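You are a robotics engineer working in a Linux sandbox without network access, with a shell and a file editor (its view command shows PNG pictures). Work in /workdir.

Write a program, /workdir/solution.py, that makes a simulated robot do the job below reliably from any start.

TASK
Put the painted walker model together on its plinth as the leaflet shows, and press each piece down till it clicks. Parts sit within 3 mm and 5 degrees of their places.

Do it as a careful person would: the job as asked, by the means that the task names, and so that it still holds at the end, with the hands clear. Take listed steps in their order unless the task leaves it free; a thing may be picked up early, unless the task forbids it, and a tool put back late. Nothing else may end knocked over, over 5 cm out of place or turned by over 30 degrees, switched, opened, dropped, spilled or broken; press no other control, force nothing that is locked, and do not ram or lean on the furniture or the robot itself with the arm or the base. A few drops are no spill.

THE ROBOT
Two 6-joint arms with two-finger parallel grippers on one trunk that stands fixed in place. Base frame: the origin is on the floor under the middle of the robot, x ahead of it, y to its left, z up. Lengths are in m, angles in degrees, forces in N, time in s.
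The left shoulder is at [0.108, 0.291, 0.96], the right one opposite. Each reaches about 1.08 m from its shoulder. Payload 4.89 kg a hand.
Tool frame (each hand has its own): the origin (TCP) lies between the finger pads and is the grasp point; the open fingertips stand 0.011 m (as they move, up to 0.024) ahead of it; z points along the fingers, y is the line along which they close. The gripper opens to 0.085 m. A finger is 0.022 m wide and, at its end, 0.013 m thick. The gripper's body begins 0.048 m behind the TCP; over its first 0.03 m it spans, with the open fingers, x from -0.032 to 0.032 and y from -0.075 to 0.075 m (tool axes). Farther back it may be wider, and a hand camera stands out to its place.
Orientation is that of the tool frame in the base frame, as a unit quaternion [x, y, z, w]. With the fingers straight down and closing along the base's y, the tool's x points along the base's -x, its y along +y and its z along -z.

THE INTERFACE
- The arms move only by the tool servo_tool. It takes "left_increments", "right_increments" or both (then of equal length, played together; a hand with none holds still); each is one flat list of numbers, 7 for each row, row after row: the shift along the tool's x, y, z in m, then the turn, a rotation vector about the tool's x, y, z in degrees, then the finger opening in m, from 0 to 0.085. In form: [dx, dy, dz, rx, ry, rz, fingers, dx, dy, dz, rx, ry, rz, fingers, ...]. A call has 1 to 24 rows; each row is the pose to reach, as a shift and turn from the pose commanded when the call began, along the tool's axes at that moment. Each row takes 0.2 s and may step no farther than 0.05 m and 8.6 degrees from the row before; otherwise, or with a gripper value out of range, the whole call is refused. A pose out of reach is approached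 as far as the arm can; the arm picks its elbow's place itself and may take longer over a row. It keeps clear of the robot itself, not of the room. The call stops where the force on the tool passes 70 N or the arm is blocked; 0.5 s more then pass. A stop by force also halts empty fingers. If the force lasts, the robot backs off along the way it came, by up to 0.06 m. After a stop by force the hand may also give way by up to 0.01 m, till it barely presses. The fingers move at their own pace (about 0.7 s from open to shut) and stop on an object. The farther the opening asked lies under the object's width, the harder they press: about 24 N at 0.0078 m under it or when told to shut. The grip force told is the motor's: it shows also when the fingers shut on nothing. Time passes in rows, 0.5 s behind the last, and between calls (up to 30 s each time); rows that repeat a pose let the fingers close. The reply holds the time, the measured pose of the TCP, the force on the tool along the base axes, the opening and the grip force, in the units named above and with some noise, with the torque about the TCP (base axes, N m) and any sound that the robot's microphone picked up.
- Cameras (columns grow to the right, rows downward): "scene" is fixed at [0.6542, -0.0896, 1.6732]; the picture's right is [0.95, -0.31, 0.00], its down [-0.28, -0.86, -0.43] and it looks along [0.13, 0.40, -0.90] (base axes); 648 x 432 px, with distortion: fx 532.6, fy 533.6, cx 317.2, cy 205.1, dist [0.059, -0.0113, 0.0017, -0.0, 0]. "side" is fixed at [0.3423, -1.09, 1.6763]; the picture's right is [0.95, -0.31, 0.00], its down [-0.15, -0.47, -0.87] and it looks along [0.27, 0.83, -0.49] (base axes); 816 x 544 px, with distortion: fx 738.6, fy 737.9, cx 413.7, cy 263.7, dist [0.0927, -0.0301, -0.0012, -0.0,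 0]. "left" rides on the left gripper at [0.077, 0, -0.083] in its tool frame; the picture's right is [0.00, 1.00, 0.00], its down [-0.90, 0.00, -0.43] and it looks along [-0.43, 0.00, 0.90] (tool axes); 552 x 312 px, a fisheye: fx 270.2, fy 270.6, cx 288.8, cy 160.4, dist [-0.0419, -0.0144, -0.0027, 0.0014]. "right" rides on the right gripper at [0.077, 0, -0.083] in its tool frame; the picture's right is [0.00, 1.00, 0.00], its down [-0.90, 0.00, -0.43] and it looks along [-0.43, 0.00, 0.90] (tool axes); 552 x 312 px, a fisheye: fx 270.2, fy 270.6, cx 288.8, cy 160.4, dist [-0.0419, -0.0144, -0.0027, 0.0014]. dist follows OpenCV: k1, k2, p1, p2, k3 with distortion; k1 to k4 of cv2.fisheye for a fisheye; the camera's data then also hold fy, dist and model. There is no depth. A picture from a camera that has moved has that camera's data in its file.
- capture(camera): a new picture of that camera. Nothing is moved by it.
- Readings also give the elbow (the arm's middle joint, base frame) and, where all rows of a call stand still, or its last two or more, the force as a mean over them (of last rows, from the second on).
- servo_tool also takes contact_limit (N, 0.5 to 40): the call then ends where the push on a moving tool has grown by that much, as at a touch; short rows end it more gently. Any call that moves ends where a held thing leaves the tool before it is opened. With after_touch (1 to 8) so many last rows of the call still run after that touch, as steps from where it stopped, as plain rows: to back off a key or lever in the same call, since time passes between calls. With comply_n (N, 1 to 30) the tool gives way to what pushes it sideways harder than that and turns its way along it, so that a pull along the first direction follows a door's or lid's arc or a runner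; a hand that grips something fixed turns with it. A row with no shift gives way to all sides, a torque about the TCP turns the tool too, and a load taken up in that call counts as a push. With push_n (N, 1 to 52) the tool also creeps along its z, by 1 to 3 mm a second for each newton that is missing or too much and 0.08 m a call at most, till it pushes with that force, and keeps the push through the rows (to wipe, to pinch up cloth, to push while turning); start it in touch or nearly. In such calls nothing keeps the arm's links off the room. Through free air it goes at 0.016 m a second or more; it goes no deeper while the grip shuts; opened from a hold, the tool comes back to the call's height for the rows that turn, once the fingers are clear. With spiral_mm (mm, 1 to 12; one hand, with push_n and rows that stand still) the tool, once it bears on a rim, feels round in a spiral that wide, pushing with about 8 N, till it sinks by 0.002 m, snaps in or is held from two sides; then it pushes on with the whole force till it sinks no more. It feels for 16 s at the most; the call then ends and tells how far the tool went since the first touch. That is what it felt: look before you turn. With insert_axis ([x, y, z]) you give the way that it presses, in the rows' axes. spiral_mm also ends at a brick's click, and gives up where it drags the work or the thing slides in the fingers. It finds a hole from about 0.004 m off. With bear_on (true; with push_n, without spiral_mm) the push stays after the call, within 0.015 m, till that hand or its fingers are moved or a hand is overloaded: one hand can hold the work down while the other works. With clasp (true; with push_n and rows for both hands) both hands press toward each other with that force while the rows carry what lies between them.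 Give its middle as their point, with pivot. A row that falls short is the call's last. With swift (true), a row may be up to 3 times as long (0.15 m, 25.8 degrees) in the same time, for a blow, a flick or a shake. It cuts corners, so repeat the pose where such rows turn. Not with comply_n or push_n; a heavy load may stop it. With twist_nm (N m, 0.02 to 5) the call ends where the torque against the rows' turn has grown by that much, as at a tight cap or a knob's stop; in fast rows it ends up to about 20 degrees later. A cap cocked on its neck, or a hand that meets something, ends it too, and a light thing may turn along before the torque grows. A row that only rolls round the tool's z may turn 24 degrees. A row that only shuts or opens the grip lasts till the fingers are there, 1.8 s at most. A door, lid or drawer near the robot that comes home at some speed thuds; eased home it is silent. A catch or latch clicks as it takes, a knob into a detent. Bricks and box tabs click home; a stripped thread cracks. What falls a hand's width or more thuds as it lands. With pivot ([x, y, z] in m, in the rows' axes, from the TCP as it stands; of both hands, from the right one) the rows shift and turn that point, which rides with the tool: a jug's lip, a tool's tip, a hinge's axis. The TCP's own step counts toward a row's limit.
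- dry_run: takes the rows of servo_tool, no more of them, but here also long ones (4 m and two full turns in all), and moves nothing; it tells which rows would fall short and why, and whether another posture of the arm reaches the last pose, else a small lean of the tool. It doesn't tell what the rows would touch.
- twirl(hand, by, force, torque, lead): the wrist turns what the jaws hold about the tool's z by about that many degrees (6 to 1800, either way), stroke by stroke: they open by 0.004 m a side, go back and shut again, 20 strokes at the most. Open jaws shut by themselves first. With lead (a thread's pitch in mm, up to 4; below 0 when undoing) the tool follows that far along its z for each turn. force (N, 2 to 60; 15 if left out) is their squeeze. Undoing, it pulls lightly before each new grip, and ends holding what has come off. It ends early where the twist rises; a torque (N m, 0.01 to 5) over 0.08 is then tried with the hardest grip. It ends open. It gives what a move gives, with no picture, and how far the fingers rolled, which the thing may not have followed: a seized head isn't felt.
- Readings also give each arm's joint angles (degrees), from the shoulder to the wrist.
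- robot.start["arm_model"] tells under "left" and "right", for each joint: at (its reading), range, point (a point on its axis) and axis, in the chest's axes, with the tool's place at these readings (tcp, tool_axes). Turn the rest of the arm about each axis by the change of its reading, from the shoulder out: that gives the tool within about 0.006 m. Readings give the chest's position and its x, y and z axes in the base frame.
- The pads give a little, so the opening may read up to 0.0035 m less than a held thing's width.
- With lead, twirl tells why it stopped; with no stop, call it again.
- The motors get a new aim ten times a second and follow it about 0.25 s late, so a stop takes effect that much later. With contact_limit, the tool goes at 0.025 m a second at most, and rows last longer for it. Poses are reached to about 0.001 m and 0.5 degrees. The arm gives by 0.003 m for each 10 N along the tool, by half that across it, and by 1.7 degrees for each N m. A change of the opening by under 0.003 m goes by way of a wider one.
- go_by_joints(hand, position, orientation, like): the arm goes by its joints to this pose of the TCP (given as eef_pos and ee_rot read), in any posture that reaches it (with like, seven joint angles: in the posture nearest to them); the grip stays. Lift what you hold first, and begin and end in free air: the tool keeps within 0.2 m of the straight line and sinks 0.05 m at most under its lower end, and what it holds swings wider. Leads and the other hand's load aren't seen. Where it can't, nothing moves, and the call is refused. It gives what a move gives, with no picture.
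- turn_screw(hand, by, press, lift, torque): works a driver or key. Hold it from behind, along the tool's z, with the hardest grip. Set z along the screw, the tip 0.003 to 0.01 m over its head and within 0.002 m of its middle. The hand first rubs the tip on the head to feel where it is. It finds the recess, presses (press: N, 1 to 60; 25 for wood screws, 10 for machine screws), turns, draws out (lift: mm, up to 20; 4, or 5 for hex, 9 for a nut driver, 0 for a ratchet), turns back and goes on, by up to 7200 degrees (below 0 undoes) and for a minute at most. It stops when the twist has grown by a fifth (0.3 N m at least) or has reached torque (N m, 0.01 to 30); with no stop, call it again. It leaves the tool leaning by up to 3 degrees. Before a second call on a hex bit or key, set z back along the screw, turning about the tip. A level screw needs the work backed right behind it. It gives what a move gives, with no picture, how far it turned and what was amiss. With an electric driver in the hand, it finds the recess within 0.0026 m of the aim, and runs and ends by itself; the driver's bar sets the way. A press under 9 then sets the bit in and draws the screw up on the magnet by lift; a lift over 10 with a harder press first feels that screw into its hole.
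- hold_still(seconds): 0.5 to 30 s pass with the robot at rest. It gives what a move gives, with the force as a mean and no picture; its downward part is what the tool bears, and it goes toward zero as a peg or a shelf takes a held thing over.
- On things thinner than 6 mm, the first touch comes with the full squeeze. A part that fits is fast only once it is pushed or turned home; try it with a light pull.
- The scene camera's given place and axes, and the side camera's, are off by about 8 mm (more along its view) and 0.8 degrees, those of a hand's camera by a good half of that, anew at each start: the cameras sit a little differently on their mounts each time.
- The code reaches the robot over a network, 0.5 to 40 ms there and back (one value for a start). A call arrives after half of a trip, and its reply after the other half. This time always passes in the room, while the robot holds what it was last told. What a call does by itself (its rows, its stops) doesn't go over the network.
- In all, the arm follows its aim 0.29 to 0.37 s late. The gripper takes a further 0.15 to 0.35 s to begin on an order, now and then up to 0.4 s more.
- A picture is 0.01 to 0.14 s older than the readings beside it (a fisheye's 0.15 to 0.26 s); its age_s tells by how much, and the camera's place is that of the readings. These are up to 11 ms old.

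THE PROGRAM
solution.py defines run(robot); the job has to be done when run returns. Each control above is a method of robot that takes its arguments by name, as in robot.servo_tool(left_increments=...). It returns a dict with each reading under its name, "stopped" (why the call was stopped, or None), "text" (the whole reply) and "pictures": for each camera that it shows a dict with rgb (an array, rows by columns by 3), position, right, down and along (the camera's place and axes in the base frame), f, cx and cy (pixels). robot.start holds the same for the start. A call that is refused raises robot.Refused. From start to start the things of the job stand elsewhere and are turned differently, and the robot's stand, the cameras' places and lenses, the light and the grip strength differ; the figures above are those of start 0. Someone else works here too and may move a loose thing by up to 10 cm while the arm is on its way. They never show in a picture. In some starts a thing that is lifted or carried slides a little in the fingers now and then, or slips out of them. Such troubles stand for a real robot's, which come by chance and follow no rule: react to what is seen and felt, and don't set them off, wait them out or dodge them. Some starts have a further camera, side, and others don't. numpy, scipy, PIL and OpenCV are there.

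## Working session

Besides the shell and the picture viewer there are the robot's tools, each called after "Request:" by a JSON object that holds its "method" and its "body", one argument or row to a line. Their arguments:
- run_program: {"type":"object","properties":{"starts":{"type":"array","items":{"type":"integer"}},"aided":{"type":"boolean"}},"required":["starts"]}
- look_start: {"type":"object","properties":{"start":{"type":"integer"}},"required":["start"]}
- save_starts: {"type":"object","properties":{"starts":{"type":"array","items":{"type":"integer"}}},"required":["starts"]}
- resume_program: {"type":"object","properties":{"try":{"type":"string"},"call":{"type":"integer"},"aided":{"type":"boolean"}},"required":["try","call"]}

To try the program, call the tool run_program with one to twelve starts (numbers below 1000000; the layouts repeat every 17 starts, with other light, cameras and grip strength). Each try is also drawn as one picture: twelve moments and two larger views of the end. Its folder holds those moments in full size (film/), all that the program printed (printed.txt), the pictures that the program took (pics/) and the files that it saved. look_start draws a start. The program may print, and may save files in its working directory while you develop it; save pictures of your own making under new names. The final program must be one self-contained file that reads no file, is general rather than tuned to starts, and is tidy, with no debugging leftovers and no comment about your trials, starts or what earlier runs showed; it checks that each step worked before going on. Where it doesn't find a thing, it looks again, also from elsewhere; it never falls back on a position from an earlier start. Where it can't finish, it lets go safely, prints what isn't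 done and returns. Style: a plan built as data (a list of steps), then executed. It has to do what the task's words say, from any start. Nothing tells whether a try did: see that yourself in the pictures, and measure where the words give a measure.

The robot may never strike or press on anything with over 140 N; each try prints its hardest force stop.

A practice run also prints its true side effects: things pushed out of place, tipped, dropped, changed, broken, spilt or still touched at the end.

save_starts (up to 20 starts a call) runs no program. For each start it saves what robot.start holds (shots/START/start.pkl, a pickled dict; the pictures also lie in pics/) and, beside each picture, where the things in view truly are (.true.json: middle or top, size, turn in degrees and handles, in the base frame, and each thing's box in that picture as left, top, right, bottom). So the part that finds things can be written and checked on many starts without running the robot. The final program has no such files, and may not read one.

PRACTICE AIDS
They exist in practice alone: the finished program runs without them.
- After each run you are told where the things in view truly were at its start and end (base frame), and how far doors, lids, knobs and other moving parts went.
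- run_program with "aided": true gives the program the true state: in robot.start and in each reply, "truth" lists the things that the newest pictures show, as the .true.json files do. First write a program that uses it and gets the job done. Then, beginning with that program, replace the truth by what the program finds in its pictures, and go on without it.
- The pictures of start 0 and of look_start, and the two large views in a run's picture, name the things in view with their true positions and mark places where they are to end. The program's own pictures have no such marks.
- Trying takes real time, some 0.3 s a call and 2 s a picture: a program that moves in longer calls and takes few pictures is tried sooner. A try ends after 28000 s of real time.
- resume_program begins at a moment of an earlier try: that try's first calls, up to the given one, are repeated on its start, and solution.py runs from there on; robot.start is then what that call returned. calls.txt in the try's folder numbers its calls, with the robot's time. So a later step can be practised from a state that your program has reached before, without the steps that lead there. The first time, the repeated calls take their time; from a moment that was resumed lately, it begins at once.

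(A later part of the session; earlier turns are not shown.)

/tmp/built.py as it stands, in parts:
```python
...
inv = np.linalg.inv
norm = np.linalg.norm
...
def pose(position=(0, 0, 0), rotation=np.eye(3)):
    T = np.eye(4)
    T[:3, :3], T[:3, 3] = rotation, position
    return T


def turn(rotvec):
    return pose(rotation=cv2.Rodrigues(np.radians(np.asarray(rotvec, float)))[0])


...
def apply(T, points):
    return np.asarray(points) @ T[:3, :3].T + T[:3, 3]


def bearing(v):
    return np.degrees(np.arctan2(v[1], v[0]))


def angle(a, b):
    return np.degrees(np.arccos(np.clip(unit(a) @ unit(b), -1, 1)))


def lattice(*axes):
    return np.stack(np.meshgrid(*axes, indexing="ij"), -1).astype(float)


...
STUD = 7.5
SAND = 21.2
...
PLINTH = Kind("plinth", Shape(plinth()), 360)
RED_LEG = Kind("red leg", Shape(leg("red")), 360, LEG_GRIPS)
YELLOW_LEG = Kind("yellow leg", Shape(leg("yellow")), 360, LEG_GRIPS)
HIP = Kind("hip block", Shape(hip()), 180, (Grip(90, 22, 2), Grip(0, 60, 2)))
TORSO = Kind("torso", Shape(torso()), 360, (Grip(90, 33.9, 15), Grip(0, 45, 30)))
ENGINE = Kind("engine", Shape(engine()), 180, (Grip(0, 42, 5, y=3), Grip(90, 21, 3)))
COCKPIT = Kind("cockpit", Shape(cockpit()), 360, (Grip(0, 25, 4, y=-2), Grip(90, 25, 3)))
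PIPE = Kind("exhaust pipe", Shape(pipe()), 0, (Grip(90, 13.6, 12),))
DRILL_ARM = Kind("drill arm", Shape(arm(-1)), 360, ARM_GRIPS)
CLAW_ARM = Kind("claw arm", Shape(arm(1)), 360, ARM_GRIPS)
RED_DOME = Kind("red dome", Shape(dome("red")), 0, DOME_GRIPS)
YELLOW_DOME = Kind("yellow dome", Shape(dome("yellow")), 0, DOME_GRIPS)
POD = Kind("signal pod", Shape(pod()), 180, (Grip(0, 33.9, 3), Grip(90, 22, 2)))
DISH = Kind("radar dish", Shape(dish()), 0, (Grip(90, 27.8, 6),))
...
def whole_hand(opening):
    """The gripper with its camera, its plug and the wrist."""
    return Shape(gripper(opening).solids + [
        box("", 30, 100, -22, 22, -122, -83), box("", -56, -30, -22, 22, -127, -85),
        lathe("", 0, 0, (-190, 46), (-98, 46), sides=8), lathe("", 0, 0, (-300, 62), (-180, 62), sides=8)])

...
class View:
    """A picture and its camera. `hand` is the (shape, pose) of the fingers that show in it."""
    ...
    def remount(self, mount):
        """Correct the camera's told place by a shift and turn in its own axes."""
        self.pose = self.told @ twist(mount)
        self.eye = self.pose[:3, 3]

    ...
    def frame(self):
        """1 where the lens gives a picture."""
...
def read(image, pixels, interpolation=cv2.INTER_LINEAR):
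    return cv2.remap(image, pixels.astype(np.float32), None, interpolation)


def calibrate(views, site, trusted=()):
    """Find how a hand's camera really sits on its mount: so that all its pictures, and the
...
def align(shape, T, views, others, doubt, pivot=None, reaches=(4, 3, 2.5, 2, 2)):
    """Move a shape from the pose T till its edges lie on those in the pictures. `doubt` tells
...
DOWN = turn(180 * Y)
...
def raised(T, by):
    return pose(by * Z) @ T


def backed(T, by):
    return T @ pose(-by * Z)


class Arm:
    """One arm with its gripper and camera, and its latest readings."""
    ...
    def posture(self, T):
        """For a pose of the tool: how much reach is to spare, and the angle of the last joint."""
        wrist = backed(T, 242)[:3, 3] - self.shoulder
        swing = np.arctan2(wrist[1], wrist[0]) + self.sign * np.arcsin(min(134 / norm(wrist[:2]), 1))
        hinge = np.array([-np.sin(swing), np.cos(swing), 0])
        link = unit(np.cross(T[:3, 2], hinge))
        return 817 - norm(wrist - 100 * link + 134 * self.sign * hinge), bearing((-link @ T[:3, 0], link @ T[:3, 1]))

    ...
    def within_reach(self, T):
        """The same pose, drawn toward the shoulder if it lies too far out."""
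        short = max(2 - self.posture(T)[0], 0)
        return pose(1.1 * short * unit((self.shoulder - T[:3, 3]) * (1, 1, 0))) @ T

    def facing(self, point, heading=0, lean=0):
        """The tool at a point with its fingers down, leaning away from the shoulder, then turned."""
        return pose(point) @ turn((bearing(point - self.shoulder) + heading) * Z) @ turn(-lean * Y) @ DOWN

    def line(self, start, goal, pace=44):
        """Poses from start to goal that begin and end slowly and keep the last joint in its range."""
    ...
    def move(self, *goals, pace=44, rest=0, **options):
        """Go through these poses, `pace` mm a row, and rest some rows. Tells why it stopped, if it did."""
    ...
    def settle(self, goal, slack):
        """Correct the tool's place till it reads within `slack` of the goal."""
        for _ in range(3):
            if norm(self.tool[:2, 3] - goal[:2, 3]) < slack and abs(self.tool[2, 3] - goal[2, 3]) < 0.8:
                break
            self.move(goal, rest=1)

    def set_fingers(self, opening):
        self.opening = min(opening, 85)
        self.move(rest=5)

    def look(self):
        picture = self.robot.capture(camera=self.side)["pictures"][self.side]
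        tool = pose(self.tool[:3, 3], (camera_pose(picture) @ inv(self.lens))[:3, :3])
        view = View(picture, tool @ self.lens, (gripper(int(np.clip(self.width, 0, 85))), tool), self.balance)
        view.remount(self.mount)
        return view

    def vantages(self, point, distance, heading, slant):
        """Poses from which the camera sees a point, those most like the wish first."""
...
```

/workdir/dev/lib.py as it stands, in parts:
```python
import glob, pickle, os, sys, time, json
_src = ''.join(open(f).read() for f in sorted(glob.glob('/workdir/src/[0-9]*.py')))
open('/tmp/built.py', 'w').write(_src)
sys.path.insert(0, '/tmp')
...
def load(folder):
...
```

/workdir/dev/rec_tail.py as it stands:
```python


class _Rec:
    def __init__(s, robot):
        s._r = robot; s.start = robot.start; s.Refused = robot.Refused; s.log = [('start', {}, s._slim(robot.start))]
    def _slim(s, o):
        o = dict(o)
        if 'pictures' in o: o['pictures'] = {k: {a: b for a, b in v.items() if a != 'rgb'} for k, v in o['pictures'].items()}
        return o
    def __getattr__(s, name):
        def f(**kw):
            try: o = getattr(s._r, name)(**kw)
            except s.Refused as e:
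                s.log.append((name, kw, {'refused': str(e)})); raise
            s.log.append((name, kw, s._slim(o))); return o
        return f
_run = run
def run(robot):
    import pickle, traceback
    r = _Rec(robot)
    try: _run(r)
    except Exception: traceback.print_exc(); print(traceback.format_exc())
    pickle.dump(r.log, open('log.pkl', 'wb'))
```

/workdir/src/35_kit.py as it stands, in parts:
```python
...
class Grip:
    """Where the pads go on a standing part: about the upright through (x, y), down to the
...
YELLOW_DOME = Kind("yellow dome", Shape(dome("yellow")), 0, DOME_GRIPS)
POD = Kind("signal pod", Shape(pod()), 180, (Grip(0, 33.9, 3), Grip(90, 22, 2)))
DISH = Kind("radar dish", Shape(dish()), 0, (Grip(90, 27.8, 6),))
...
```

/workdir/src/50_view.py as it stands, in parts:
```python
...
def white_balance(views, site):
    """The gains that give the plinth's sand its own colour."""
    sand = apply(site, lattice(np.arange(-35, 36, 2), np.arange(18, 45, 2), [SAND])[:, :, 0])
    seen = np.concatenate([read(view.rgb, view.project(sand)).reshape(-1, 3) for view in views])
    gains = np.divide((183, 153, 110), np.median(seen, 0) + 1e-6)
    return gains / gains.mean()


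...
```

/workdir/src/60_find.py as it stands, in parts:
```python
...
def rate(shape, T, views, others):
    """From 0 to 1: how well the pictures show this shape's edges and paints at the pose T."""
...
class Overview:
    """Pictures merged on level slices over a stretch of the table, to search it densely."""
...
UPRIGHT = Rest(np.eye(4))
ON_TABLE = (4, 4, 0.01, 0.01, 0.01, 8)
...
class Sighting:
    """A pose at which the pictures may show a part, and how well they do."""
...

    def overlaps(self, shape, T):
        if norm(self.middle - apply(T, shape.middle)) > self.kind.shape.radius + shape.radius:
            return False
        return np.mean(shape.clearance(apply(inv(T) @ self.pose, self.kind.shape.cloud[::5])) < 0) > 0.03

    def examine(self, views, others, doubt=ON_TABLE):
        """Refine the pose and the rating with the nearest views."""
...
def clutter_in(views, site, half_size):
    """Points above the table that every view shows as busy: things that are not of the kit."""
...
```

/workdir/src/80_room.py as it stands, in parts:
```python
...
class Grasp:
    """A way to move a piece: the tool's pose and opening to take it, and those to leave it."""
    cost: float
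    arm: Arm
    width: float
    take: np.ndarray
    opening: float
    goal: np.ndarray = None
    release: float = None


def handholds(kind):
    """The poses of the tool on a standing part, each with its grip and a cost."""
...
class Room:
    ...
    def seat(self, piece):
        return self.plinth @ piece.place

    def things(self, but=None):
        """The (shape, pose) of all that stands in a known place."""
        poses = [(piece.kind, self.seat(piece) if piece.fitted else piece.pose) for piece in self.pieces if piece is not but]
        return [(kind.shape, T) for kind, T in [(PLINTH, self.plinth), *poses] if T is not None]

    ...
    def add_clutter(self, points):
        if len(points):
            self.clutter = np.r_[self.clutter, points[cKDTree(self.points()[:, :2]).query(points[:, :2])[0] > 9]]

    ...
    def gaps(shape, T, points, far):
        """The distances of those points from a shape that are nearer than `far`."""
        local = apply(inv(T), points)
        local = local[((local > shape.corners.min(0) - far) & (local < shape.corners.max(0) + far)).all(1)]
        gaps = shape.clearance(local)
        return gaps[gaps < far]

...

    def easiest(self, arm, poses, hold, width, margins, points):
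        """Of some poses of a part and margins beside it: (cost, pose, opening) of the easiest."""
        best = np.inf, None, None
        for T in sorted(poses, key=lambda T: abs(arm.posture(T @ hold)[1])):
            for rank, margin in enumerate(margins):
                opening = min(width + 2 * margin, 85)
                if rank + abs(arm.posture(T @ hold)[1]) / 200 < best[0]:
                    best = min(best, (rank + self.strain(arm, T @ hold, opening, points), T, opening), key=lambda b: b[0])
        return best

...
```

```bash
cd /workdir; python3 - <<'E'
s=open('src/80_room.py').read()
s=s[:s.index('    def easiest(')]
s=s.replace('''    goal: np.ndarray = None
    release''','''    leave: np.ndarray = None
    release''')
s+='''    def easiest(self, arm, poses, width, margins, points):
        """Of some poses of the tool, and margins beside the part: the least strain, its pose and opening."""
        best = np.inf, None, None
        for T in sorted(poses, key=lambda T: abs(arm.posture(T)[1])):
            for rank, margin in enumerate(margins):
                if rank + abs(arm.posture(T)[1]) / 200 < best[0]:
                    opening = min(width + 2 * margin, 85)
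                    best = min(best, (rank + self.strain(arm, T, opening, points), T, opening), key=lambda b: b[0])
        return best

    def takes(self, arm, piece, T, lean):
        """The ways for an arm to take a piece that stands at T, leaning by no more than `lean`."""
        points = self.points(but=piece)
        points = points[norm(points - T[:3, 3], axis=1) < 300]
        for hold, grip, cost in handholds(piece.kind):
            if angle(hold[:3, 2], -Z) < lean:
                poses = [T @ twin @ hold for twin in piece.kind.twins]
                strain, take, opening = self.easiest(arm, poses, grip.width, (9, 5), points)
                if strain < np.inf:
                    yield Grasp(cost + strain, arm, grip.width, take, opening)

    def fitting(self, arm, piece, T):
        """The best way to take a piece from T straight to its seat, if there is one."""
        points, grasps = self.points(but=piece), []
        for grasp in self.takes(arm, piece, T, 15):
            poses = [self.seat(piece) @ twin @ inv(T) @ grasp.take for twin in piece.kind.twins]
            strain, grasp.leave, grasp.release = self.easiest(arm, poses, grasp.width, (5, 2.5), points)
            grasp.cost += strain
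            grasps += [grasp] * (grasp.leave is not None)
        return min(grasps, key=lambda grasp: grasp.cost, default=None)

    def free_spots(self, fitter, piece):
        """Places well inside the table where a piece can wait within the fitting arm's reach."""
        spots = apply(self.plinth, lattice(np.arange(-400, 400, 15), np.arange(-100, 400, 15), [0]).reshape(-1, 3))
        inside = -(spots[:, :2] @ self.table[:, :2].T + self.table[:, 2]).max(1)
        crowd = cKDTree(np.r_[self.points(but=piece), self.clutter][:, :2])
        shape = piece.kind.shape
        space = crowd.query(spots[:, :2])[0] - norm((shape.corners - shape.middle)[:, :2], axis=1).max()
        reach = np.array([fitter.posture(fitter.facing(spot + 40 * Z))[0] for spot in spots])
        appeal = np.minimum(space, 40) + np.minimum(inside, 50) / 2 + np.minimum(reach, 50) / 5
        appeal -= norm(spots - piece.pose[:3, 3], axis=1) / 40
        appeal[(space < 8) | (inside < 0) | (reach < 20)] = -np.inf
        for _ in range(5):
            if appeal.max() > -np.inf:
                spot = spots[appeal.argmax()]
                appeal[norm(spots - spot, axis=1) < 40] = -np.inf
                yield spot

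    def shifting(self, arms, piece):
        """The best way to take a piece to a free spot from which the first arm can fit it."""
        takes = [grasp for arm in arms for grasp in self.takes(arm, piece, piece.pose, 90)]
        takes.sort(key=lambda grasp: grasp.cost + 6 * arms.index(grasp.arm))
        points = self.points(but=piece)
        for grasp, spot in itertools.product(takes[:6], self.free_spots(arms[0], piece)):
            hold = inv(piece.pose) @ grasp.take
            centred = pose(-piece.kind.shape.middle * (1, 1, 0)) @ hold
            poses = [pose(spot) @ turn(yaw * Z) @ centred for yaw in range(0, 360, 30)]
            _, grasp.leave, grasp.release = self.easiest(grasp.arm, poses, grasp.width, (8, 4), points)
            if grasp.leave is not None and self.fitting(arms[0], piece, grasp.leave @ inv(hold)):
                return grasp
        return None

    def route(self, arm, goal, load=None):
        """The corners of a way to the goal: up, across and down, no higher than it need be.
        `load` is the shape that the hand holds and its pose in the tool's frame."""
        bodies = [(whole_hand(int(np.clip(max(arm.opening, arm.width), 0, 85))), np.eye(4)), *filter(None, [load])]
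        points = np.r_[self.points(), self.clutter[::3]]

        def clear(T):
            return all(apply(T @ hold, shape.corners)[:, 2].min() > self.level + 25
                       and not len(self.gaps(shape, T @ hold, points, 14)) for shape, hold in bodies)

        for height in min(arm.tool[2, 3], goal[2, 3]) + np.arange(0, 260, 15):
            first, last = (arm.within_reach(raised(T, max(height - T[2, 3], 0))) for T in (arm.tool, goal))
            if all(map(clear, [first, last, *arm.line(first, last, 20)])):
                break
        return first, first, last, last, goal
'''
open('src/80_room.py','w').write(s)
E
cat > src/90_job.py <<'E'


# --------------------------------------------------------------------------------------
# The job
# --------------------------------------------------------------------------------------

PLINTH_TOUR = (0, 5, 220), (-50, 45, 190), (-100, 25, 220), (-150, 5, 190), (50, 25, 190), (100, 10, 220), (150, 35, 190)
TABLE_TOUR = (-230, 0), (-230, 210), (-20, 230), (170, 210), (170, 0), (-20, 80)
NUDGES = [(0, 0), (0, 0), (1.2, 0), (-1.2, 0), (0, 1.2), (0, -1.2), (1.2, 1.2), (-1.2, -1.2), (1.2, -1.2), (-1.2, 1.2)]


class Stuck(Exception):
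    """A step can't be done."""


def share_out(sightings, pieces):
    """Give each piece the best sighting of its kind that no better one overlaps. Also tells
    which sightings leave a doubt: weak ones, and those that have a close rival."""
    chosen, doubtful = {}, []
    ranking = sorted(sightings, key=lambda sighting: -sighting.rating)
    for sighting in ranking:
        waiting = [piece for piece in pieces if piece.kind is sighting.kind and piece not in chosen]
        if waiting and not any(sighting.overlaps(other.kind.shape, other.pose) for other in chosen.values()):
            chosen[waiting[0]] = sighting
    for best in chosen.values():
        rivals = [rival for rival in ranking
                  if rival.kind is best.kind and rival.rating > best.rating - 0.12 and rival not in chosen.values()
                  and not rival.agrees(best.pose, 6, 20)
                  and not any(rival.overlaps(other.kind.shape, other.pose) for other in chosen.values() if other is not best)]
        if rivals or best.rating < 0.42:
            doubtful += [best, *rivals[:1]]
    return chosen, doubtful


class Job:
    def __init__(self, robot):
        self.robot, self.room = robot, Room()
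        self.arms = [Arm(robot, side) for side in ("left", "right")]

    @property
    def fitter(self):
        return self.arms[0]

    # Moving and looking

    def park(self, arm):
        home = pose(arm.shoulder + (390, 30 * arm.sign, 140)) @ DOWN
        if norm(arm.tool[:3, 3] - home[:3, 3]) > 20:
            arm.move(arm.within_reach(raised(arm.tool, max(home[2, 3] - 80 - arm.tool[2, 3], 0))), home)

    def go(self, arm, goal, load=None):
        """Travel through free air, with the other arm out of the way. Tells why it stopped, if it did."""
        self.park(self.arms[arm is self.fitter])
        return arm.move(*self.room.route(arm, goal, load), rest=2)

    def look_at(self, arm, point, distance, heading=0, slant=15):
        points = self.room.points()
        hand = whole_hand(int(max(arm.opening, 0)))
        for T in arm.vantages(point, distance, heading, slant):
            if apply(T, hand.corners)[:, 2].min() > self.room.level + 50 and not len(Room.gaps(hand, T, points, 20)):
                self.go(arm, T)
                return arm.look()
        return self.look_at(arm, point, distance + 40, heading, slant) if distance < 700 else arm.look()

    # Finding things

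    def spot_plinth(self, pictures):
        """Where the room's cameras seem to show the plinth, the likeliest first."""
        sightings = []
        for view in (View(pictures[name]) for name in ("scene", "side") if name in pictures):
            guesses = Overview([view], pose((700, 0, 740)), (400, 800), 4).guesses(PLINTH.shape, UPRIGHT, 360, 3)
            sightings += [Sighting(PLINTH, T).examine([view], [], (6, 6, 20, 0.01, 0.01, 5)) for _, T in guesses]
        return sorted(sightings, key=lambda sighting: -sighting.rating)[:3]

    def confirm_plinth(self, rough):
        """Look at the plinth from close by, with the arm that reaches it best."""
        self.room.plinth = rough.pose
        self.arms.sort(key=lambda arm: -arm.posture(arm.facing(rough.middle))[0])
        view = self.look_at(self.fitter, rough.middle, 230, 0, 5)
        sightings = [Sighting(PLINTH, T).examine([view], [], (6, 6, 10, 0.01, 0.01, 5))
                     for level in (-15, 0, 15)
                     for _, T in Overview([view], raised(rough.pose, level), (160, 160), 3).guesses(PLINTH.shape, UPRIGHT, 360, 2)]
        best = max(sightings, key=lambda sighting: sighting.rating, default=rough)
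        #@ LOG('plinth', rough=rough.pose, pose=best.pose, rating=best.rating)
        if best is rough or best.rating < 0.4:
            return False
        self.room.plinth = best.pose
        self.fitter.balance = white_balance([view], best.pose)
        return True

    def tour(self, arm):
        centre = apply(self.room.plinth, SAND * Z)
        return ([self.look_at(arm, centre, distance, heading, slant) for heading, slant, distance in PLINTH_TOUR]
                + [self.look_at(arm, apply(self.room.plinth, (x, y, 20)), 260) for x, y in TABLE_TOUR])

    def survey(self):
        """Find the plinth, true the fitting hand's camera on it, and find all the parts."""
        room, pictures = self.room, self.robot.start["pictures"]
        for _ in range(3):
            if any(map(self.confirm_plinth, self.spot_plinth(pictures))):
                views = self.tour(self.fitter)
                correction = calibrate(views, room.plinth)
                if correction is not None:
                    break
            for arm in self.arms:
                self.park(arm)
            pictures = {name: self.robot.capture(camera=name)["pictures"][name]
                        for name in ("scene", "side") if name in pictures}
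        else:
            raise Stuck("the plinth was not found")
        self.fitter.mount = correction[:6]
        room.plinth = align(PLINTH.shape, raised(room.plinth, correction[6]), views[:len(PLINTH_TOUR)], [], ON_TABLE,
                            reaches=(10, 7, 4, 3, 2, 2))
        #@ LOG('calibrated', correction=correction, plinth=room.plinth, side=self.fitter.side, balance=self.fitter.balance)
        site, half_size = room.plinth @ pose((0, 110, 0)), (410, 270)
        self.identify(room.pieces, views, site, half_size)
        room.add_clutter(clutter_in(views, site, half_size))
        room.table = ConvexHull(room.points()[:, :2]).equations

    def identify(self, pieces, views, site, half_size):
        """Find these pieces in the views, with closer looks where there is a doubt."""
        overview, known, sightings = Overview(views, site, half_size), self.room.things(), []
        for kind in dict.fromkeys(piece.kind for piece in pieces):
            guesses = overview.guesses(kind.shape, UPRIGHT, kind.period, 8)
            likely = [Sighting(kind, T) for score, T in guesses if score > 0.25 * guesses[0][0]]
            sightings += [sighting.examine(views, known) for sighting in likely
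                          if not any(sighting.overlaps(*thing) for thing in known)]
        for heading in (0, 100, -100):
            looked = []
            for point in (sighting.middle for sighting in share_out(sightings, pieces)[1]):
                if all(norm(point - other) > 40 for other in looked):
                    looked.append(point)
                    views.append(self.look_at(self.fitter, point, 180, heading, 30))
            for sighting in sightings:
                if any(norm(sighting.middle - point) < 60 for point in looked):
                    sighting.examine(views, known)
            #@ LOG('looked', n=len(looked))
        for piece, sighting in share_out(sightings, pieces)[0].items():
            #@ LOG('found', name=piece.kind.name, pose=sighting.pose, rating=sighting.rating, rivals=sorted([(s.rating, s.pose) for s in sightings if s.kind is piece.kind], key=lambda r: -r[0])[:4])
            if sighting.rating > 0.3:
                piece.pose, piece.rating = sighting.pose, sighting.rating

    def search(self, piece, near):
        """Look for a lost piece around a point, then all over the table."""
        room = self.room
        if near is not None:
            near = np.r_[near[:2], room.level]
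            views = [self.look_at(self.fitter, near, 270, heading, slant) for heading, slant in ((0, 0), (-90, 25), (90, 25))]
            self.identify([piece], views, pose(near), (140, 140))
        if piece.pose is None:
            views = [self.look_at(self.fitter, apply(room.plinth, (x, y, 0)), 280)
                     for x, y in ((-360, 0), (-360, 210), *TABLE_TOUR, (0, -60), (320, 100))]
            self.identify([piece], views, room.plinth @ pose((0, 110, 0)), (480, 270))
        if piece.pose is None:
            raise Stuck(f"the {piece.kind.name} was not found")

    # Handling

    def pick_up(self, piece, grasp):
        """Take the piece; gives its pose in the tool's frame, or None if it wasn't there to take."""
        arm, shape, others = grasp.arm, piece.kind.shape, self.room.things(but=piece)
        hold = inv(grasp.take) @ piece.pose
        arm.opening = grasp.opening
        self.go(arm, arm.within_reach(backed(grasp.take, 65)))
        sighting = Sighting(piece.kind, piece.pose).examine([arm.look()], others)
        #@ LOG('pregrasp', name=piece.kind.name, was=piece.pose, pose=sighting.pose, rating=sighting.rating, expected=piece.rating, cost=grasp.cost, take=grasp.take, opening=grasp.opening, side=arm.side)
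        there = sighting.agrees(piece.pose, 3, 7) and sighting.rating > 0.6 * piece.rating
        piece.pose = None
        if not there:
            return None
        take = sighting.pose @ inv(hold)
        if not arm.move(take, pace=5, rest=1, contact_limit=8):
            arm.settle(take, 1)
            arm.set_fingers(0)
            #@ LOG('closed', width=arm.width, expected=grasp.width, tool=arm.tool, take=take, force=arm.force)
            if abs(arm.width - grasp.width) < 4:
                held = align(shape, arm.tool @ inv(arm.tool) @ sighting.pose, [arm.look()], others, (2, 2, 0.2, 0.5, 0.5, 3))
                #@ LOG('inhand', hold=inv(arm.tool) @ held, planned=hold)
                return inv(arm.tool) @ held
            arm.set_fingers(grasp.opening)
        arm.move(backed(take, 65), pace=15)
        return None

    def set_down(self, piece, arm, hold, goal, release):
        leave = goal @ inv(hold)
        arm.move(raised(leave, 4), pace=5, contact_limit=3) or arm.move(raised(leave, -3), pace=1, contact_limit=3)
        #@ LOG('setdown', tool=arm.tool, leave=leave, force=arm.force)
        self.let_go(arm, release)
        piece.pose = goal

    def let_go(self, arm, release):
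        arm.move(pose(arm.force * (0.15, 0.15, 0.3)) @ arm.tool)
        arm.set_fingers(release)
        #@ LOG('released', tool=arm.tool, force=arm.force)
        arm.move(backed(arm.tool, 30), pace=10)
        arm.move(backed(arm.tool, 35), rest=2)

    def press_home(self, arm, leave):
        """Lower the part onto its stud and press till it clicks; where it stands on the rim, try beside."""
        for nudge in NUDGES:
            aim = leave @ pose((*nudge, 0))
            above = raised(aim, STUD + 1.5)
            arm.move(above, pace=6, rest=1)
            arm.settle(above, 0.45)
            #@ LOG('above', tool=arm.tool, leave=leave, nudge=nudge)
            arm.sounds = ""
            arm.move(raised(aim, -3), pace=1, contact_limit=6)
            #@ LOG('touch', tool=arm.tool, leave=leave, force=arm.force, sounds=arm.sounds, width=arm.width)
            if "snap" not in arm.sounds and arm.tool[2, 3] - leave[2, 3] < 4:
                arm.move(raised(arm.tool, -6), pace=1, contact_limit=12)
                #@ LOG('press', tool=arm.tool, leave=leave, force=arm.force, sounds=arm.sounds, width=arm.width)
            if "snap" in arm.sounds:
                return True
        return False

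    def handle(self, piece, grasp, final):
        """Move a piece once, to its seat or to a free spot."""
        room, arm, shape = self.room, grasp.arm, piece.kind.shape
        origin = piece.pose
        goal = grasp.leave @ inv(grasp.take) @ origin
        hold = self.pick_up(piece, grasp)
        if hold is None:
            return self.search(piece, origin[:3, 3])
        stopped = self.go(arm, raised(goal, 28) @ inv(hold), (shape, hold))
        #@ LOG('carried', stopped=stopped, width=arm.width, tool=arm.tool, sounds=arm.sounds)
        if stopped or arm.width < grasp.width - 5:
            raise Stuck("dropped")
        view = arm.look()
        held = align(shape, arm.tool @ hold, [view], room.things(), (2, 0.5, 0.3, 1, 3, 2), arm.tool)
        plinth = align(PLINTH.shape, room.plinth, [view], [(shape, held)] + room.things()[1:], (2, 2, 0.01, 0.01, 0.01, 1))
        #@ LOG('hover', hold=inv(arm.tool) @ held, before=hold, plinth=plinth, was=room.plinth, rating=rate(shape, held, [view], room.things()), final=final)
        hold = inv(arm.tool) @ held
        if not final:
            return self.set_down(piece, arm, hold, goal, grasp.release)
        goal, room.plinth = plinth @ inv(room.plinth) @ goal, plinth
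        if self.press_home(arm, goal @ inv(hold)):
            self.let_go(arm, grasp.release)
            piece.fitted = True
            view = arm.look()
            #@ seen = align(shape, goal, [view], room.things(but=piece), (2, 2, 0.3, 1, 1, 3)); LOG('fitted', name=piece.kind.name, goal=goal, seen=seen, rating=rate(shape, seen, [view], room.things(but=piece)))
        else:
            self.go(arm, raised(origin, 28) @ inv(hold), (shape, hold))
            self.set_down(piece, arm, hold, origin, grasp.opening)

    def bring_near(self, piece):
        """Put a piece that can't go straight to its seat on a spot from where it can."""
        for _ in range(4):
            if piece.pose is None:
                self.search(piece, None)
            if self.room.fitting(self.fitter, piece, piece.pose):
                return
            grasp = self.room.shifting(self.arms, piece)
            if grasp is None:
                break
            self.handle(piece, grasp, final=False)
        raise Stuck(f"the {piece.kind.name} can't be reached")

    def fit(self, piece):
        for _ in range(3):
            self.bring_near(piece)
            self.handle(piece, self.room.fitting(self.fitter, piece, piece.pose), final=True)
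            if piece.fitted:
                return
        raise Stuck(f"the {piece.kind.name} did not click home")


def run(robot):
    job = Job(robot)
    #@ globals()['JOB'] = job
    plan = [(job.survey,)] + [(job.fit, piece) for piece in job.room.pieces]
    try:
        for action, *arguments in plan:
            action(*arguments)
    except Stuck as reason:
        print("Not done:", reason)
    for arm in job.arms:
        job.park(arm)
E
python3 - <<'E'
s=open('/workdir/src/60_find.py').read()
s=s.replace('''    def overlaps(self, shape, T):''','''    def agrees(self, T, shift, degrees):
        """Whether the part at the pose T would be within so many mm and degrees of this one."""
        between = inv(T) @ self.pose
        spin = bearing(between[:3, 0]) + self.kind.period / 2
        spin = spin % self.kind.period - self.kind.period / 2 if self.kind.period else 0
        return norm(between[:3, 3]) < shift and max(angle(between[:3, 2], Z), abs(spin)) < degrees

    def overlaps(self, shape, T):''')
open('/workdir/src/60_find.py','w').write(s)
s=open('/workdir/dev/lib.py').read()
s=s.replace("open('/tmp/built.py', 'w').write(_src)","open('/tmp/built.py', 'w').write(_src)")
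open('/workdir/dev/lib.py','w').write(s)
s=open('/workdir/dev/rec_tail.py').read()
s=s.replace("_run = run\n","_run = run\nEVENTS = []\ndef LOG(what, **data):\n    import time\n    EVENTS.append((what, len(_R.log) - 1, dict(data, cpu=time.process_time())))\n")
s=s.replace("    r = _Rec(robot)\n","    global _R\n    r = _R = _Rec(robot)\n")
s=s.replace("    try: _run(r)\n    except Exception: traceback.print_exc(); print(traceback.format_exc())\n","    try: _run(r)\n    except Exception: print(traceback.format_exc()[-900:])\n")
s+="    pickle.dump(EVENTS, open('events.pkl', 'wb'))\n"
open('/workdir/dev/rec_tail.py','w').write(s)
E
cat > dev/build.py <<'E'
import glob, re, sys
src = ''.join(open(f).read() for f in sorted(glob.glob('/workdir/src/[0-9]*.py')))
if 'final' in sys.argv:
    src = re.sub(r'(?m)^ *#@.*\n', '', src)
else:
    src = re.sub(r'(?m)^( *)#@ ', r'\1', src) + open('/workdir/dev/rec_tail.py').read()
    for extra in sys.argv[1:]: src += open(extra).read()
compile(src, 'solution.py', 'exec')
open('/workdir/solution.py', 'w').write(src)
print(src.count('\n'), 'lines')
E
cat > dev/t_plan.py <<'E'
from lib import *
D=pickle.load(open('/workdir/dev/survey_fit.pkl','rb'))
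KN={'red leg':RED_LEG,'yellow leg':YELLOW_LEG,'hip block':HIP,'green torso':TORSO,'cream cockpit':COCKPIT,'black engine':ENGINE,'copper exhaust pipe':PIPE,'drill arm':DRILL_ARM,'claw arm':CLAW_ARM,'red shoulder dome':RED_DOME,'yellow shoulder dome':YELLOW_DOME,'white signal pod':POD,'radar dish':DISH}
class Fake: pass
def setup(st):
    m,F,told,g=D[st];s0,sc,V=survey(st)
    for v in V: v.remount(m);v.balance=g
    r=Fake();r.start=s0;job=Job(r);room=job.room;room.plinth=F[0][1]
    for n,T in F[1:]:
        next(p for p in room.pieces if p.kind is KN[n] and p.pose is None).pose=T
    job.arms.sort(key=lambda arm:-arm.posture(arm.facing(room.plinth[:3,3]))[0])
    room.add_clutter(clutter_in(V,room.plinth@pose((0,110,0)),(410,270)))
    room.table=ConvexHull(room.points()[:,:2]).equations
    return job,V
def f(st):
    job,V=setup(st);room=job.room;t0=time.time();out=[]
    lean=lambda T:round(angle(T[:3,2],-Z))
    for p in room.pieces:
        g=room.fitting(job.fitter,p,p.pose);s=p.kind.name[:2]+p.kind.name.split()[-1][:2]
        if not g:
            h=room.shifting(job.arms,p)
            if not h: out.append(s+':FAIL');p.fitted=True;continue
            s+='[%s%d c%.0f r%.0f]'%(h.arm.side[0],lean(h.take),h.cost,h.arm.posture(h.take)[0])
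            p.pose=h.leave@inv(h.take)@p.pose;g=room.fitting(job.fitter,p,p.pose)
        out.append(s+':%.0f'%g.cost+('L' if lean(g.take) else '')+('w%.0f'%g.width if g.width!=p.kind.grips[0].width else ''))
        p.fitted=True
    return '%d %s %.0fs'%(st,' '.join(out),time.time()-t0)
if __name__=='__main__':
    from multiprocessing import Pool
    for l in Pool(2).imap(f,[int(a) for a in sys.argv[1:]] or range(17)): print(l)
E
cd dev; OMP_NUM_THREADS=1 OPENBLAS_NUM_THREADS=1 timeout 550 python3 t_plan.py
```

```text
0 rele:0 yele:2 hibl:5 toto:1 enen:2 coco:2 expi:1 expi:2 drar:2 clar:1 redo:0 yedo:3L sipo:4L radi:0 5s
1 rele:1 yele:4Lw21 hibl:1 toto:1 enen:1 coco:3 expi:1 expi:2 drar:2 clar[l24 c2 r120]:1 redo:2L yedo:5 sipo:5L radi:0 8s
2 rele:0 yele:4L hibl:1 toto:1 enen:5 coco:3 expi:4L expi:2L drar:1 clar:1 redo:0 yedo:0 sipo:6L radi:0 7s
3 rele:4Lw21 yele:8Lw21 hibl:1 toto:1 enen:2 coco:2 expi:1 expi:2 drar:1 clar:1 redo:1 yedo:0 sipo:9L radi:0 5s
4 rele[l24 c4 r18]:1 yele[l24 c2 r20]:2 hibl:1 toto:1 enen:3 coco:2 expi:1 expi[l35 c5 r22]:2 drar:1 clar:2L redo:0 yedo:0 sipo:9L radi:2 9s
5 rele:1 yele:2 hibl:1 toto:1 enen[l24 c4 r42]:1 coco[l12 c1 r44]:2 expi:1 expi:3L drar:3 clar:1 redo:2L yedo:3 sipo:6L radi:0 7s
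6 rele:0 yele:8L hibl:1 toto:1 enen:6 coco:2 expi:1 expi:2 drar:2 clar:2 redo:0 yedo:4 sipo:6L radi:0 4s
7 rele:0 yele[r55 c13 r6]:2 hibl:1 toto[l24 c2 r44]:0 enen:6 coco:2 expi:5L expi:7L drar:1 clar[l24 c3 r12]:1 redo:1 yedo:2L sipo:10L radi:0 7s
8 rele:3w21 yele:2 hibl:2L toto:2L enen:2 coco:2 expi:1 expi:2 drar:1 clar[l35 c4 r20]:1 redo:2 yedo:2 sipo:4L radi:0 7s
9 rele:2 yele:5w21 hibl:1 toto:2L enen[l0 c3 r99]:1 coco:2 expi[l24 c5 r40]:1 expi:6L drar:1 clar:1 redo:1 yedo:1 sipo:4L radi:0 9s
10 rele:3 yele:2 hibl:1 toto:1 enen:4 coco:2 expi:3L expi:3L drar:1 clar[l12 c4 r10]:1 redo:1L yedo:0 sipo:4L radi:0 4s
11 rele:2 yele:2 hibl:1 toto:1 enen:1 coco:2 expi:1L expi:2L drar:3 clar:1 redo:0 yedo:0 sipo:7L radi:0 4s
12 rele:3w21 yele[l55 c9 r3]:2 hibl:0 toto:1 enen:7 coco:2 expi:1 expi:2 drar[l24 c2 r22]:1 clar:2 redo:1 yedo:3L sipo[l35 c9 r34]:5L radi:0 7s
13 rele[r24 c4 r33]:1 yele:3 hibl:3L toto:1 enen:6 coco[r35 c7 r11]:2 expi:1 expi:2 drar:1 clar:1 redo:1 yedo:0 sipo:4L radi:0 7s
14 rele:2 yele:2 hibl:1 toto:1 enen:1 coco[l0 c1 r220]:2 expi:2 expi:2 drar:1 clar:3 redo:1 yedo:4L sipo:6L radi:1 8s
15 rele:0 yele:1 hibl:0 toto:4Lw45 enen:3 coco:5 expi:1 expi:2 drar:1 clar:1 redo:5 yedo:0 sipo:9L radi:0 5s
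16 rele:0 yele:2 hibl:1 toto:1 enen:3 coco:2 expi:2L expi:2 drar:2 clar:1 redo:0 yedo:6 sipo[l45 c6 r60]:4L radi:0 8s
```

```bash
cd /workdir; python3 - <<'E'
s=open('src/80_room.py').read()
s=s.replace("            grasp.cost += strain\n","            grasp.cost += strain + angle(grasp.take[:3, 2], -Z) / 3\n")
open('src/80_room.py','w').write(s)
s=open('src/35_kit.py').read()
s=s.replace("Grip(0, 33.9, 3)","Grip(0, 33.9, 4)")
open('src/35_kit.py','w').write(s)
E
python3 dev/build.py
```

```text
1368 lines
```

Request:
{"method": "run_program", "body": {
  "starts": [0,2,11,13],
  "aided": true
}}

```text
start 0: the program ran to its end; ended at 405 s after 201 calls; force stops 0; side effects: none; picture: runs/010_start0/film.png
truly, at the start (base frame, m): walker plinth middle [0.717, 0.225, 0.763], turned -89.0 degrees; red leg middle [0.669, 0.335, 0.772], turned -179.0 degrees; yellow leg middle [0.692, 0.042, 0.772], turned -37.0 degrees; hip block middle [0.968, 0.401, 0.752], turned -32.0 degrees; green torso middle [0.941, 0.23, 0.762], turned -62.0 degrees; cream cockpit middle [0.769, 0.352, 0.756], turned -165.0 degrees; black engine middle [0.88, 0.043, 0.756], turned 163.0 degrees; copper exhaust pipe middle [0.795, 0.075, 0.759], turned 160.0 degrees; copper exhaust pipe middle [0.905, 0.144, 0.759], turned -112.0 degrees; drill arm middle [0.874, 0.483, 0.769], turned 127.0 degrees; red shoulder dome middle [0.83, 0.371, 0.748], turned -166.0 degrees; claw arm middle [0.838, 0.174, 0.769], turned -31.0 degrees; yellow shoulder dome middle [0.788, 0.01, 0.748], turned 114.0 degrees; white signal pod middle [0.849, 0.293, 0.751], turned -62.0 degrees; radar dish middle [0.73, 0.446, 0.75], turned -137.0 degrees; round battlement middle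 [0.678, -0.04, 0.749], turned -90.0 degrees
truly, at the end (base frame, m): walker plinth middle [0.716, 0.225, 0.763], turned -89.0 degrees; red leg middle [0.713, 0.245, 0.795], turned -88.0 degrees; yellow leg middle [0.714, 0.205, 0.796], turned -90.0 degrees; hip block middle [0.968, 0.401, 0.752], turned -32.0 degrees; green torso middle [0.941, 0.23, 0.762], turned -62.0 degrees; cream cockpit middle [0.769, 0.352, 0.756], turned -165.0 degrees; black engine middle [0.88, 0.043, 0.756], turned 163.0 degrees; copper exhaust pipe middle [0.795, 0.075, 0.759], turned 160.0 degrees; copper exhaust pipe middle [0.905, 0.144, 0.759], turned -112.0 degrees; drill arm middle [0.874, 0.483, 0.769], turned 127.0 degrees; red shoulder dome middle [0.83, 0.371, 0.748], turned -166.0 degrees; claw arm middle [0.838, 0.174, 0.769], turned -31.0 degrees; yellow shoulder dome middle [0.788, 0.01, 0.748], turned 114.0 degrees; white signal pod middle [0.849, 0.293, 0.751], turned -62.0 degrees; radar dish middle [0.73, 0.446, 0.75], turned -137.0 degrees; cork holder middle [0.3, 0.725, 0.868], turned 0.0 degrees
Not done: the yellow leg was not found

start 2: the program ran to its end; ended at 378 s after 206 calls; force stops 0; side effects: none; picture: runs/010_start2/film.png
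truly, at the start (base frame, m): walker plinth middle [0.712, 0.275, 0.763], turned -90.0 degrees; red leg middle [0.665, 0.465, 0.772], turned -21.0 degrees; yellow leg middle [0.879, 0.07, 0.772], turned 154.0 degrees; hip block middle [0.904, 0.513, 0.752], turned 24.0 degrees; green torso middle [0.835, 0.294, 0.762], turned -94.0 degrees; cream cockpit middle [0.898, 0.126, 0.756], turned 145.0 degrees; black engine middle [0.709, 0.094, 0.756], turned -116.0 degrees; copper exhaust pipe middle [0.623, 0.267, 0.759], turned 8.0 degrees; copper exhaust pipe middle [0.913, 0.203, 0.759], turned -73.0 degrees; drill arm middle [0.829, 0.417, 0.769], turned -140.0 degrees; red shoulder dome middle [0.753, 0.483, 0.748], turned -54.0 degrees; claw arm middle [0.939, 0.259, 0.769], turned 86.0 degrees; yellow shoulder dome middle [0.825, 0.163, 0.748], turned -138.0 degrees; white signal pod middle [0.776, 0.05, 0.751], turned 175.0 degrees; radar dish middle [0.718, 0.405, 0.75], turned 52.0 degrees; portcullis middle [0.735, -0.064, 0.767], turned -90.0 degrees
truly, at the end (base frame, m): walker plinth middle [0.71, 0.275, 0.763], turned -90.0 degrees; red leg middle [0.708, 0.295, 0.795], turned -90.0 degrees; yellow leg middle [0.877, 0.07, 0.772], turned 154.0 degrees; hip block middle [0.904, 0.513, 0.752], turned 24.0 degrees; green torso middle [0.835, 0.294, 0.762], turned -94.0 degrees; cream cockpit middle [0.898, 0.126, 0.756], turned 145.0 degrees; black engine middle [0.709, 0.094, 0.756], turned -116.0 degrees; copper exhaust pipe middle [0.623, 0.267, 0.759], turned 8.0 degrees; copper exhaust pipe middle [0.913, 0.203, 0.759], turned -73.0 degrees; drill arm middle [0.829, 0.417, 0.769], turned -140.0 degrees; red shoulder dome middle [0.753, 0.483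, 0.748], turned -54.0 degrees; claw arm middle [0.939, 0.259, 0.769], turned 86.0 degrees; yellow shoulder dome middle [0.825, 0.163, 0.748], turned -138.0 degrees; white signal pod middle [0.776, 0.05, 0.751], turned 175.0 degrees; radar dish middle [0.718, 0.405, 0.75], turned 52.0 degrees; cork holder middle [0.3, 0.775, 0.868], turned 0.0 degrees
Not done: the yellow leg did not click home

start 11: the program ran to its end; ended at 351 s after 196 calls; force stops 0; side effects: none; picture: runs/010_start11/film.png
truly, at the start (base frame, m): walker plinth middle [0.713, 0.2, 0.763], turned -91.0 degrees; red leg middle [0.663, 0.426, 0.772], turned -119.0 degrees; yellow leg middle [0.74, 0.076, 0.772], turned -127.0 degrees; hip block middle [0.863, 0.309, 0.752], turned 70.0 degrees; green torso middle [0.861, 0.208, 0.762], turned -84.0 degrees; cream cockpit middle [0.808, 0.335, 0.756], turned 165.0 degrees; black engine middle [0.806, 0.409, 0.756], turned 156.0 degrees; copper exhaust pipe middle [0.866, 0.078, 0.759], turned -87.0 degrees; copper exhaust pipe middle [0.931, 0.09, 0.759], turned -162.0 degrees; drill arm middle [0.722, 0.557, 0.769], turned 179.0 degrees; red shoulder dome middle [0.917, 0.362, 0.748], turned 106.0 degrees; claw arm middle [0.816, 0.084, 0.769], turned -175.0 degrees; yellow shoulder dome middle [0.751, 0.345, 0.748], turned -53.0 degrees; white signal pod middle [0.685, 0.056, 0.751], turned 89.0 degrees; radar dish middle [0.698, 0.348, 0.75], turned -166.0 degrees; round battlement middle [0.678, -0.04, 0.749], turned -90.0 degrees
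truly, at the end (base frame, m): walker plinth middle [0.713, 0.201, 0.763], turned -91.0 degrees; red leg middle [0.71, 0.221, 0.795], turned -91.0 degrees; yellow leg middle [0.739, 0.076, 0.772], turned -127.0 degrees; hip block middle [0.863, 0.309, 0.752], turned 70.0 degrees; green torso middle [0.861, 0.208, 0.762], turned -84.0 degrees; cream cockpit middle [0.808, 0.335, 0.756], turned 165.0 degrees; black engine middle [0.806, 0.409, 0.756], turned 156.0 degrees; copper exhaust pipe middle [0.866, 0.078, 0.759], turned -87.0 degrees; copper exhaust pipe middle [0.931, 0.09, 0.759], turned -162.0 degrees; drill arm middle [0.722, 0.557, 0.769], turned 179.0 degrees; red shoulder dome middle [0.917, 0.362, 0.748], turned 106.0 degrees; claw arm middle [0.816, 0.084, 0.769], turned -175.0 degrees; yellow shoulder dome middle [0.751, 0.345, 0.748], turned -53.0 degrees; white signal pod middle [0.685, 0.056, 0.751], turned 89.0 degrees; radar dish middle [0.698, 0.348, 0.75], turned -166.0 degrees; red thumb nut middle [0.372, 0.725, 0.824], turned 0.0 degrees
Not done: the yellow leg did not click home

start 13: the program ran to its end; ended at 433 s after 248 calls; force stops 0; side effects: none; picture: runs/010_start13/film.png
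truly, at the start (base frame, m): walker plinth middle [0.769, -0.309, 0.763], turned -135.0 degrees; red leg middle [0.999, -0.157, 0.772], turned -131.0 degrees; yellow leg middle [0.783, -0.554, 0.772], turned 63.0 degrees; hip block middle [0.943, -0.122, 0.752], turned 62.0 degrees; green torso middle [0.904, -0.36, 0.762], turned 112.0 degrees; cream cockpit middle [1.077, -0.261, 0.756], turned 39.0 degrees; black engine middle [0.619, -0.354, 0.756], turned 37.0 degrees; copper exhaust pipe middle [0.796, -0.493, 0.759], turned -125.0 degrees; copper exhaust pipe middle [0.723, -0.536, 0.759], turned 154.0 degrees; drill arm middle [0.976, -0.273, 0.769], turned 76.0 degrees; red shoulder dome middle [0.866, -0.249, 0.748], turned 108.0 degrees; claw arm middle [0.889, -0.509, 0.769], turned 81.0 degrees; yellow shoulder dome middle [0.837, -0.428, 0.748], turned -47.0 degrees; white signal pod middle [0.669, -0.42, 0.751], turned 138.0 degrees; radar dish middle [0.848, -0.181, 0.75], turned 28.0 degrees; round battlement middle [0.557, -0.472, 0.749], turned -135.0 degrees
truly, at the end (base frame, m): walker plinth middle [0.769, -0.309, 0.763], turned -135.0 degrees; red leg middle [0.781, -0.293, 0.795], turned -134.0 degrees; yellow leg middle [0.784, -0.554, 0.772], turned 63.0 degrees; hip block middle [0.943, -0.122, 0.752], turned 62.0 degrees; green torso middle [0.904, -0.36, 0.762], turned 112.0 degrees; cream cockpit middle [1.077, -0.261, 0.756], turned 39.0 degrees; black engine middle [0.619, -0.354, 0.756], turned 37.0 degrees; copper exhaust pipe middle [0.796, -0.493, 0.759], turned -125.0 degrees; copper exhaust pipe middle [0.723, -0.536, 0.759], turned 154.0 degrees; drill arm middle [0.976, -0.273, 0.769], turned 76.0 degrees; red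 shoulder dome middle [0.866, -0.249, 0.748], turned 108.0 degrees; claw arm middle [0.889, -0.509, 0.769], turned 81.0 degrees; yellow shoulder dome middle [0.837, -0.428, 0.748], turned -47.0 degrees; white signal pod middle [0.669, -0.42, 0.751], turned 138.0 degrees; radar dish middle [0.848, -0.181, 0.75], turned 28.0 degrees; portcullis middle [0.545, -0.565, 0.767], turned -135.0 degrees
Not done: the yellow leg did not click home
```

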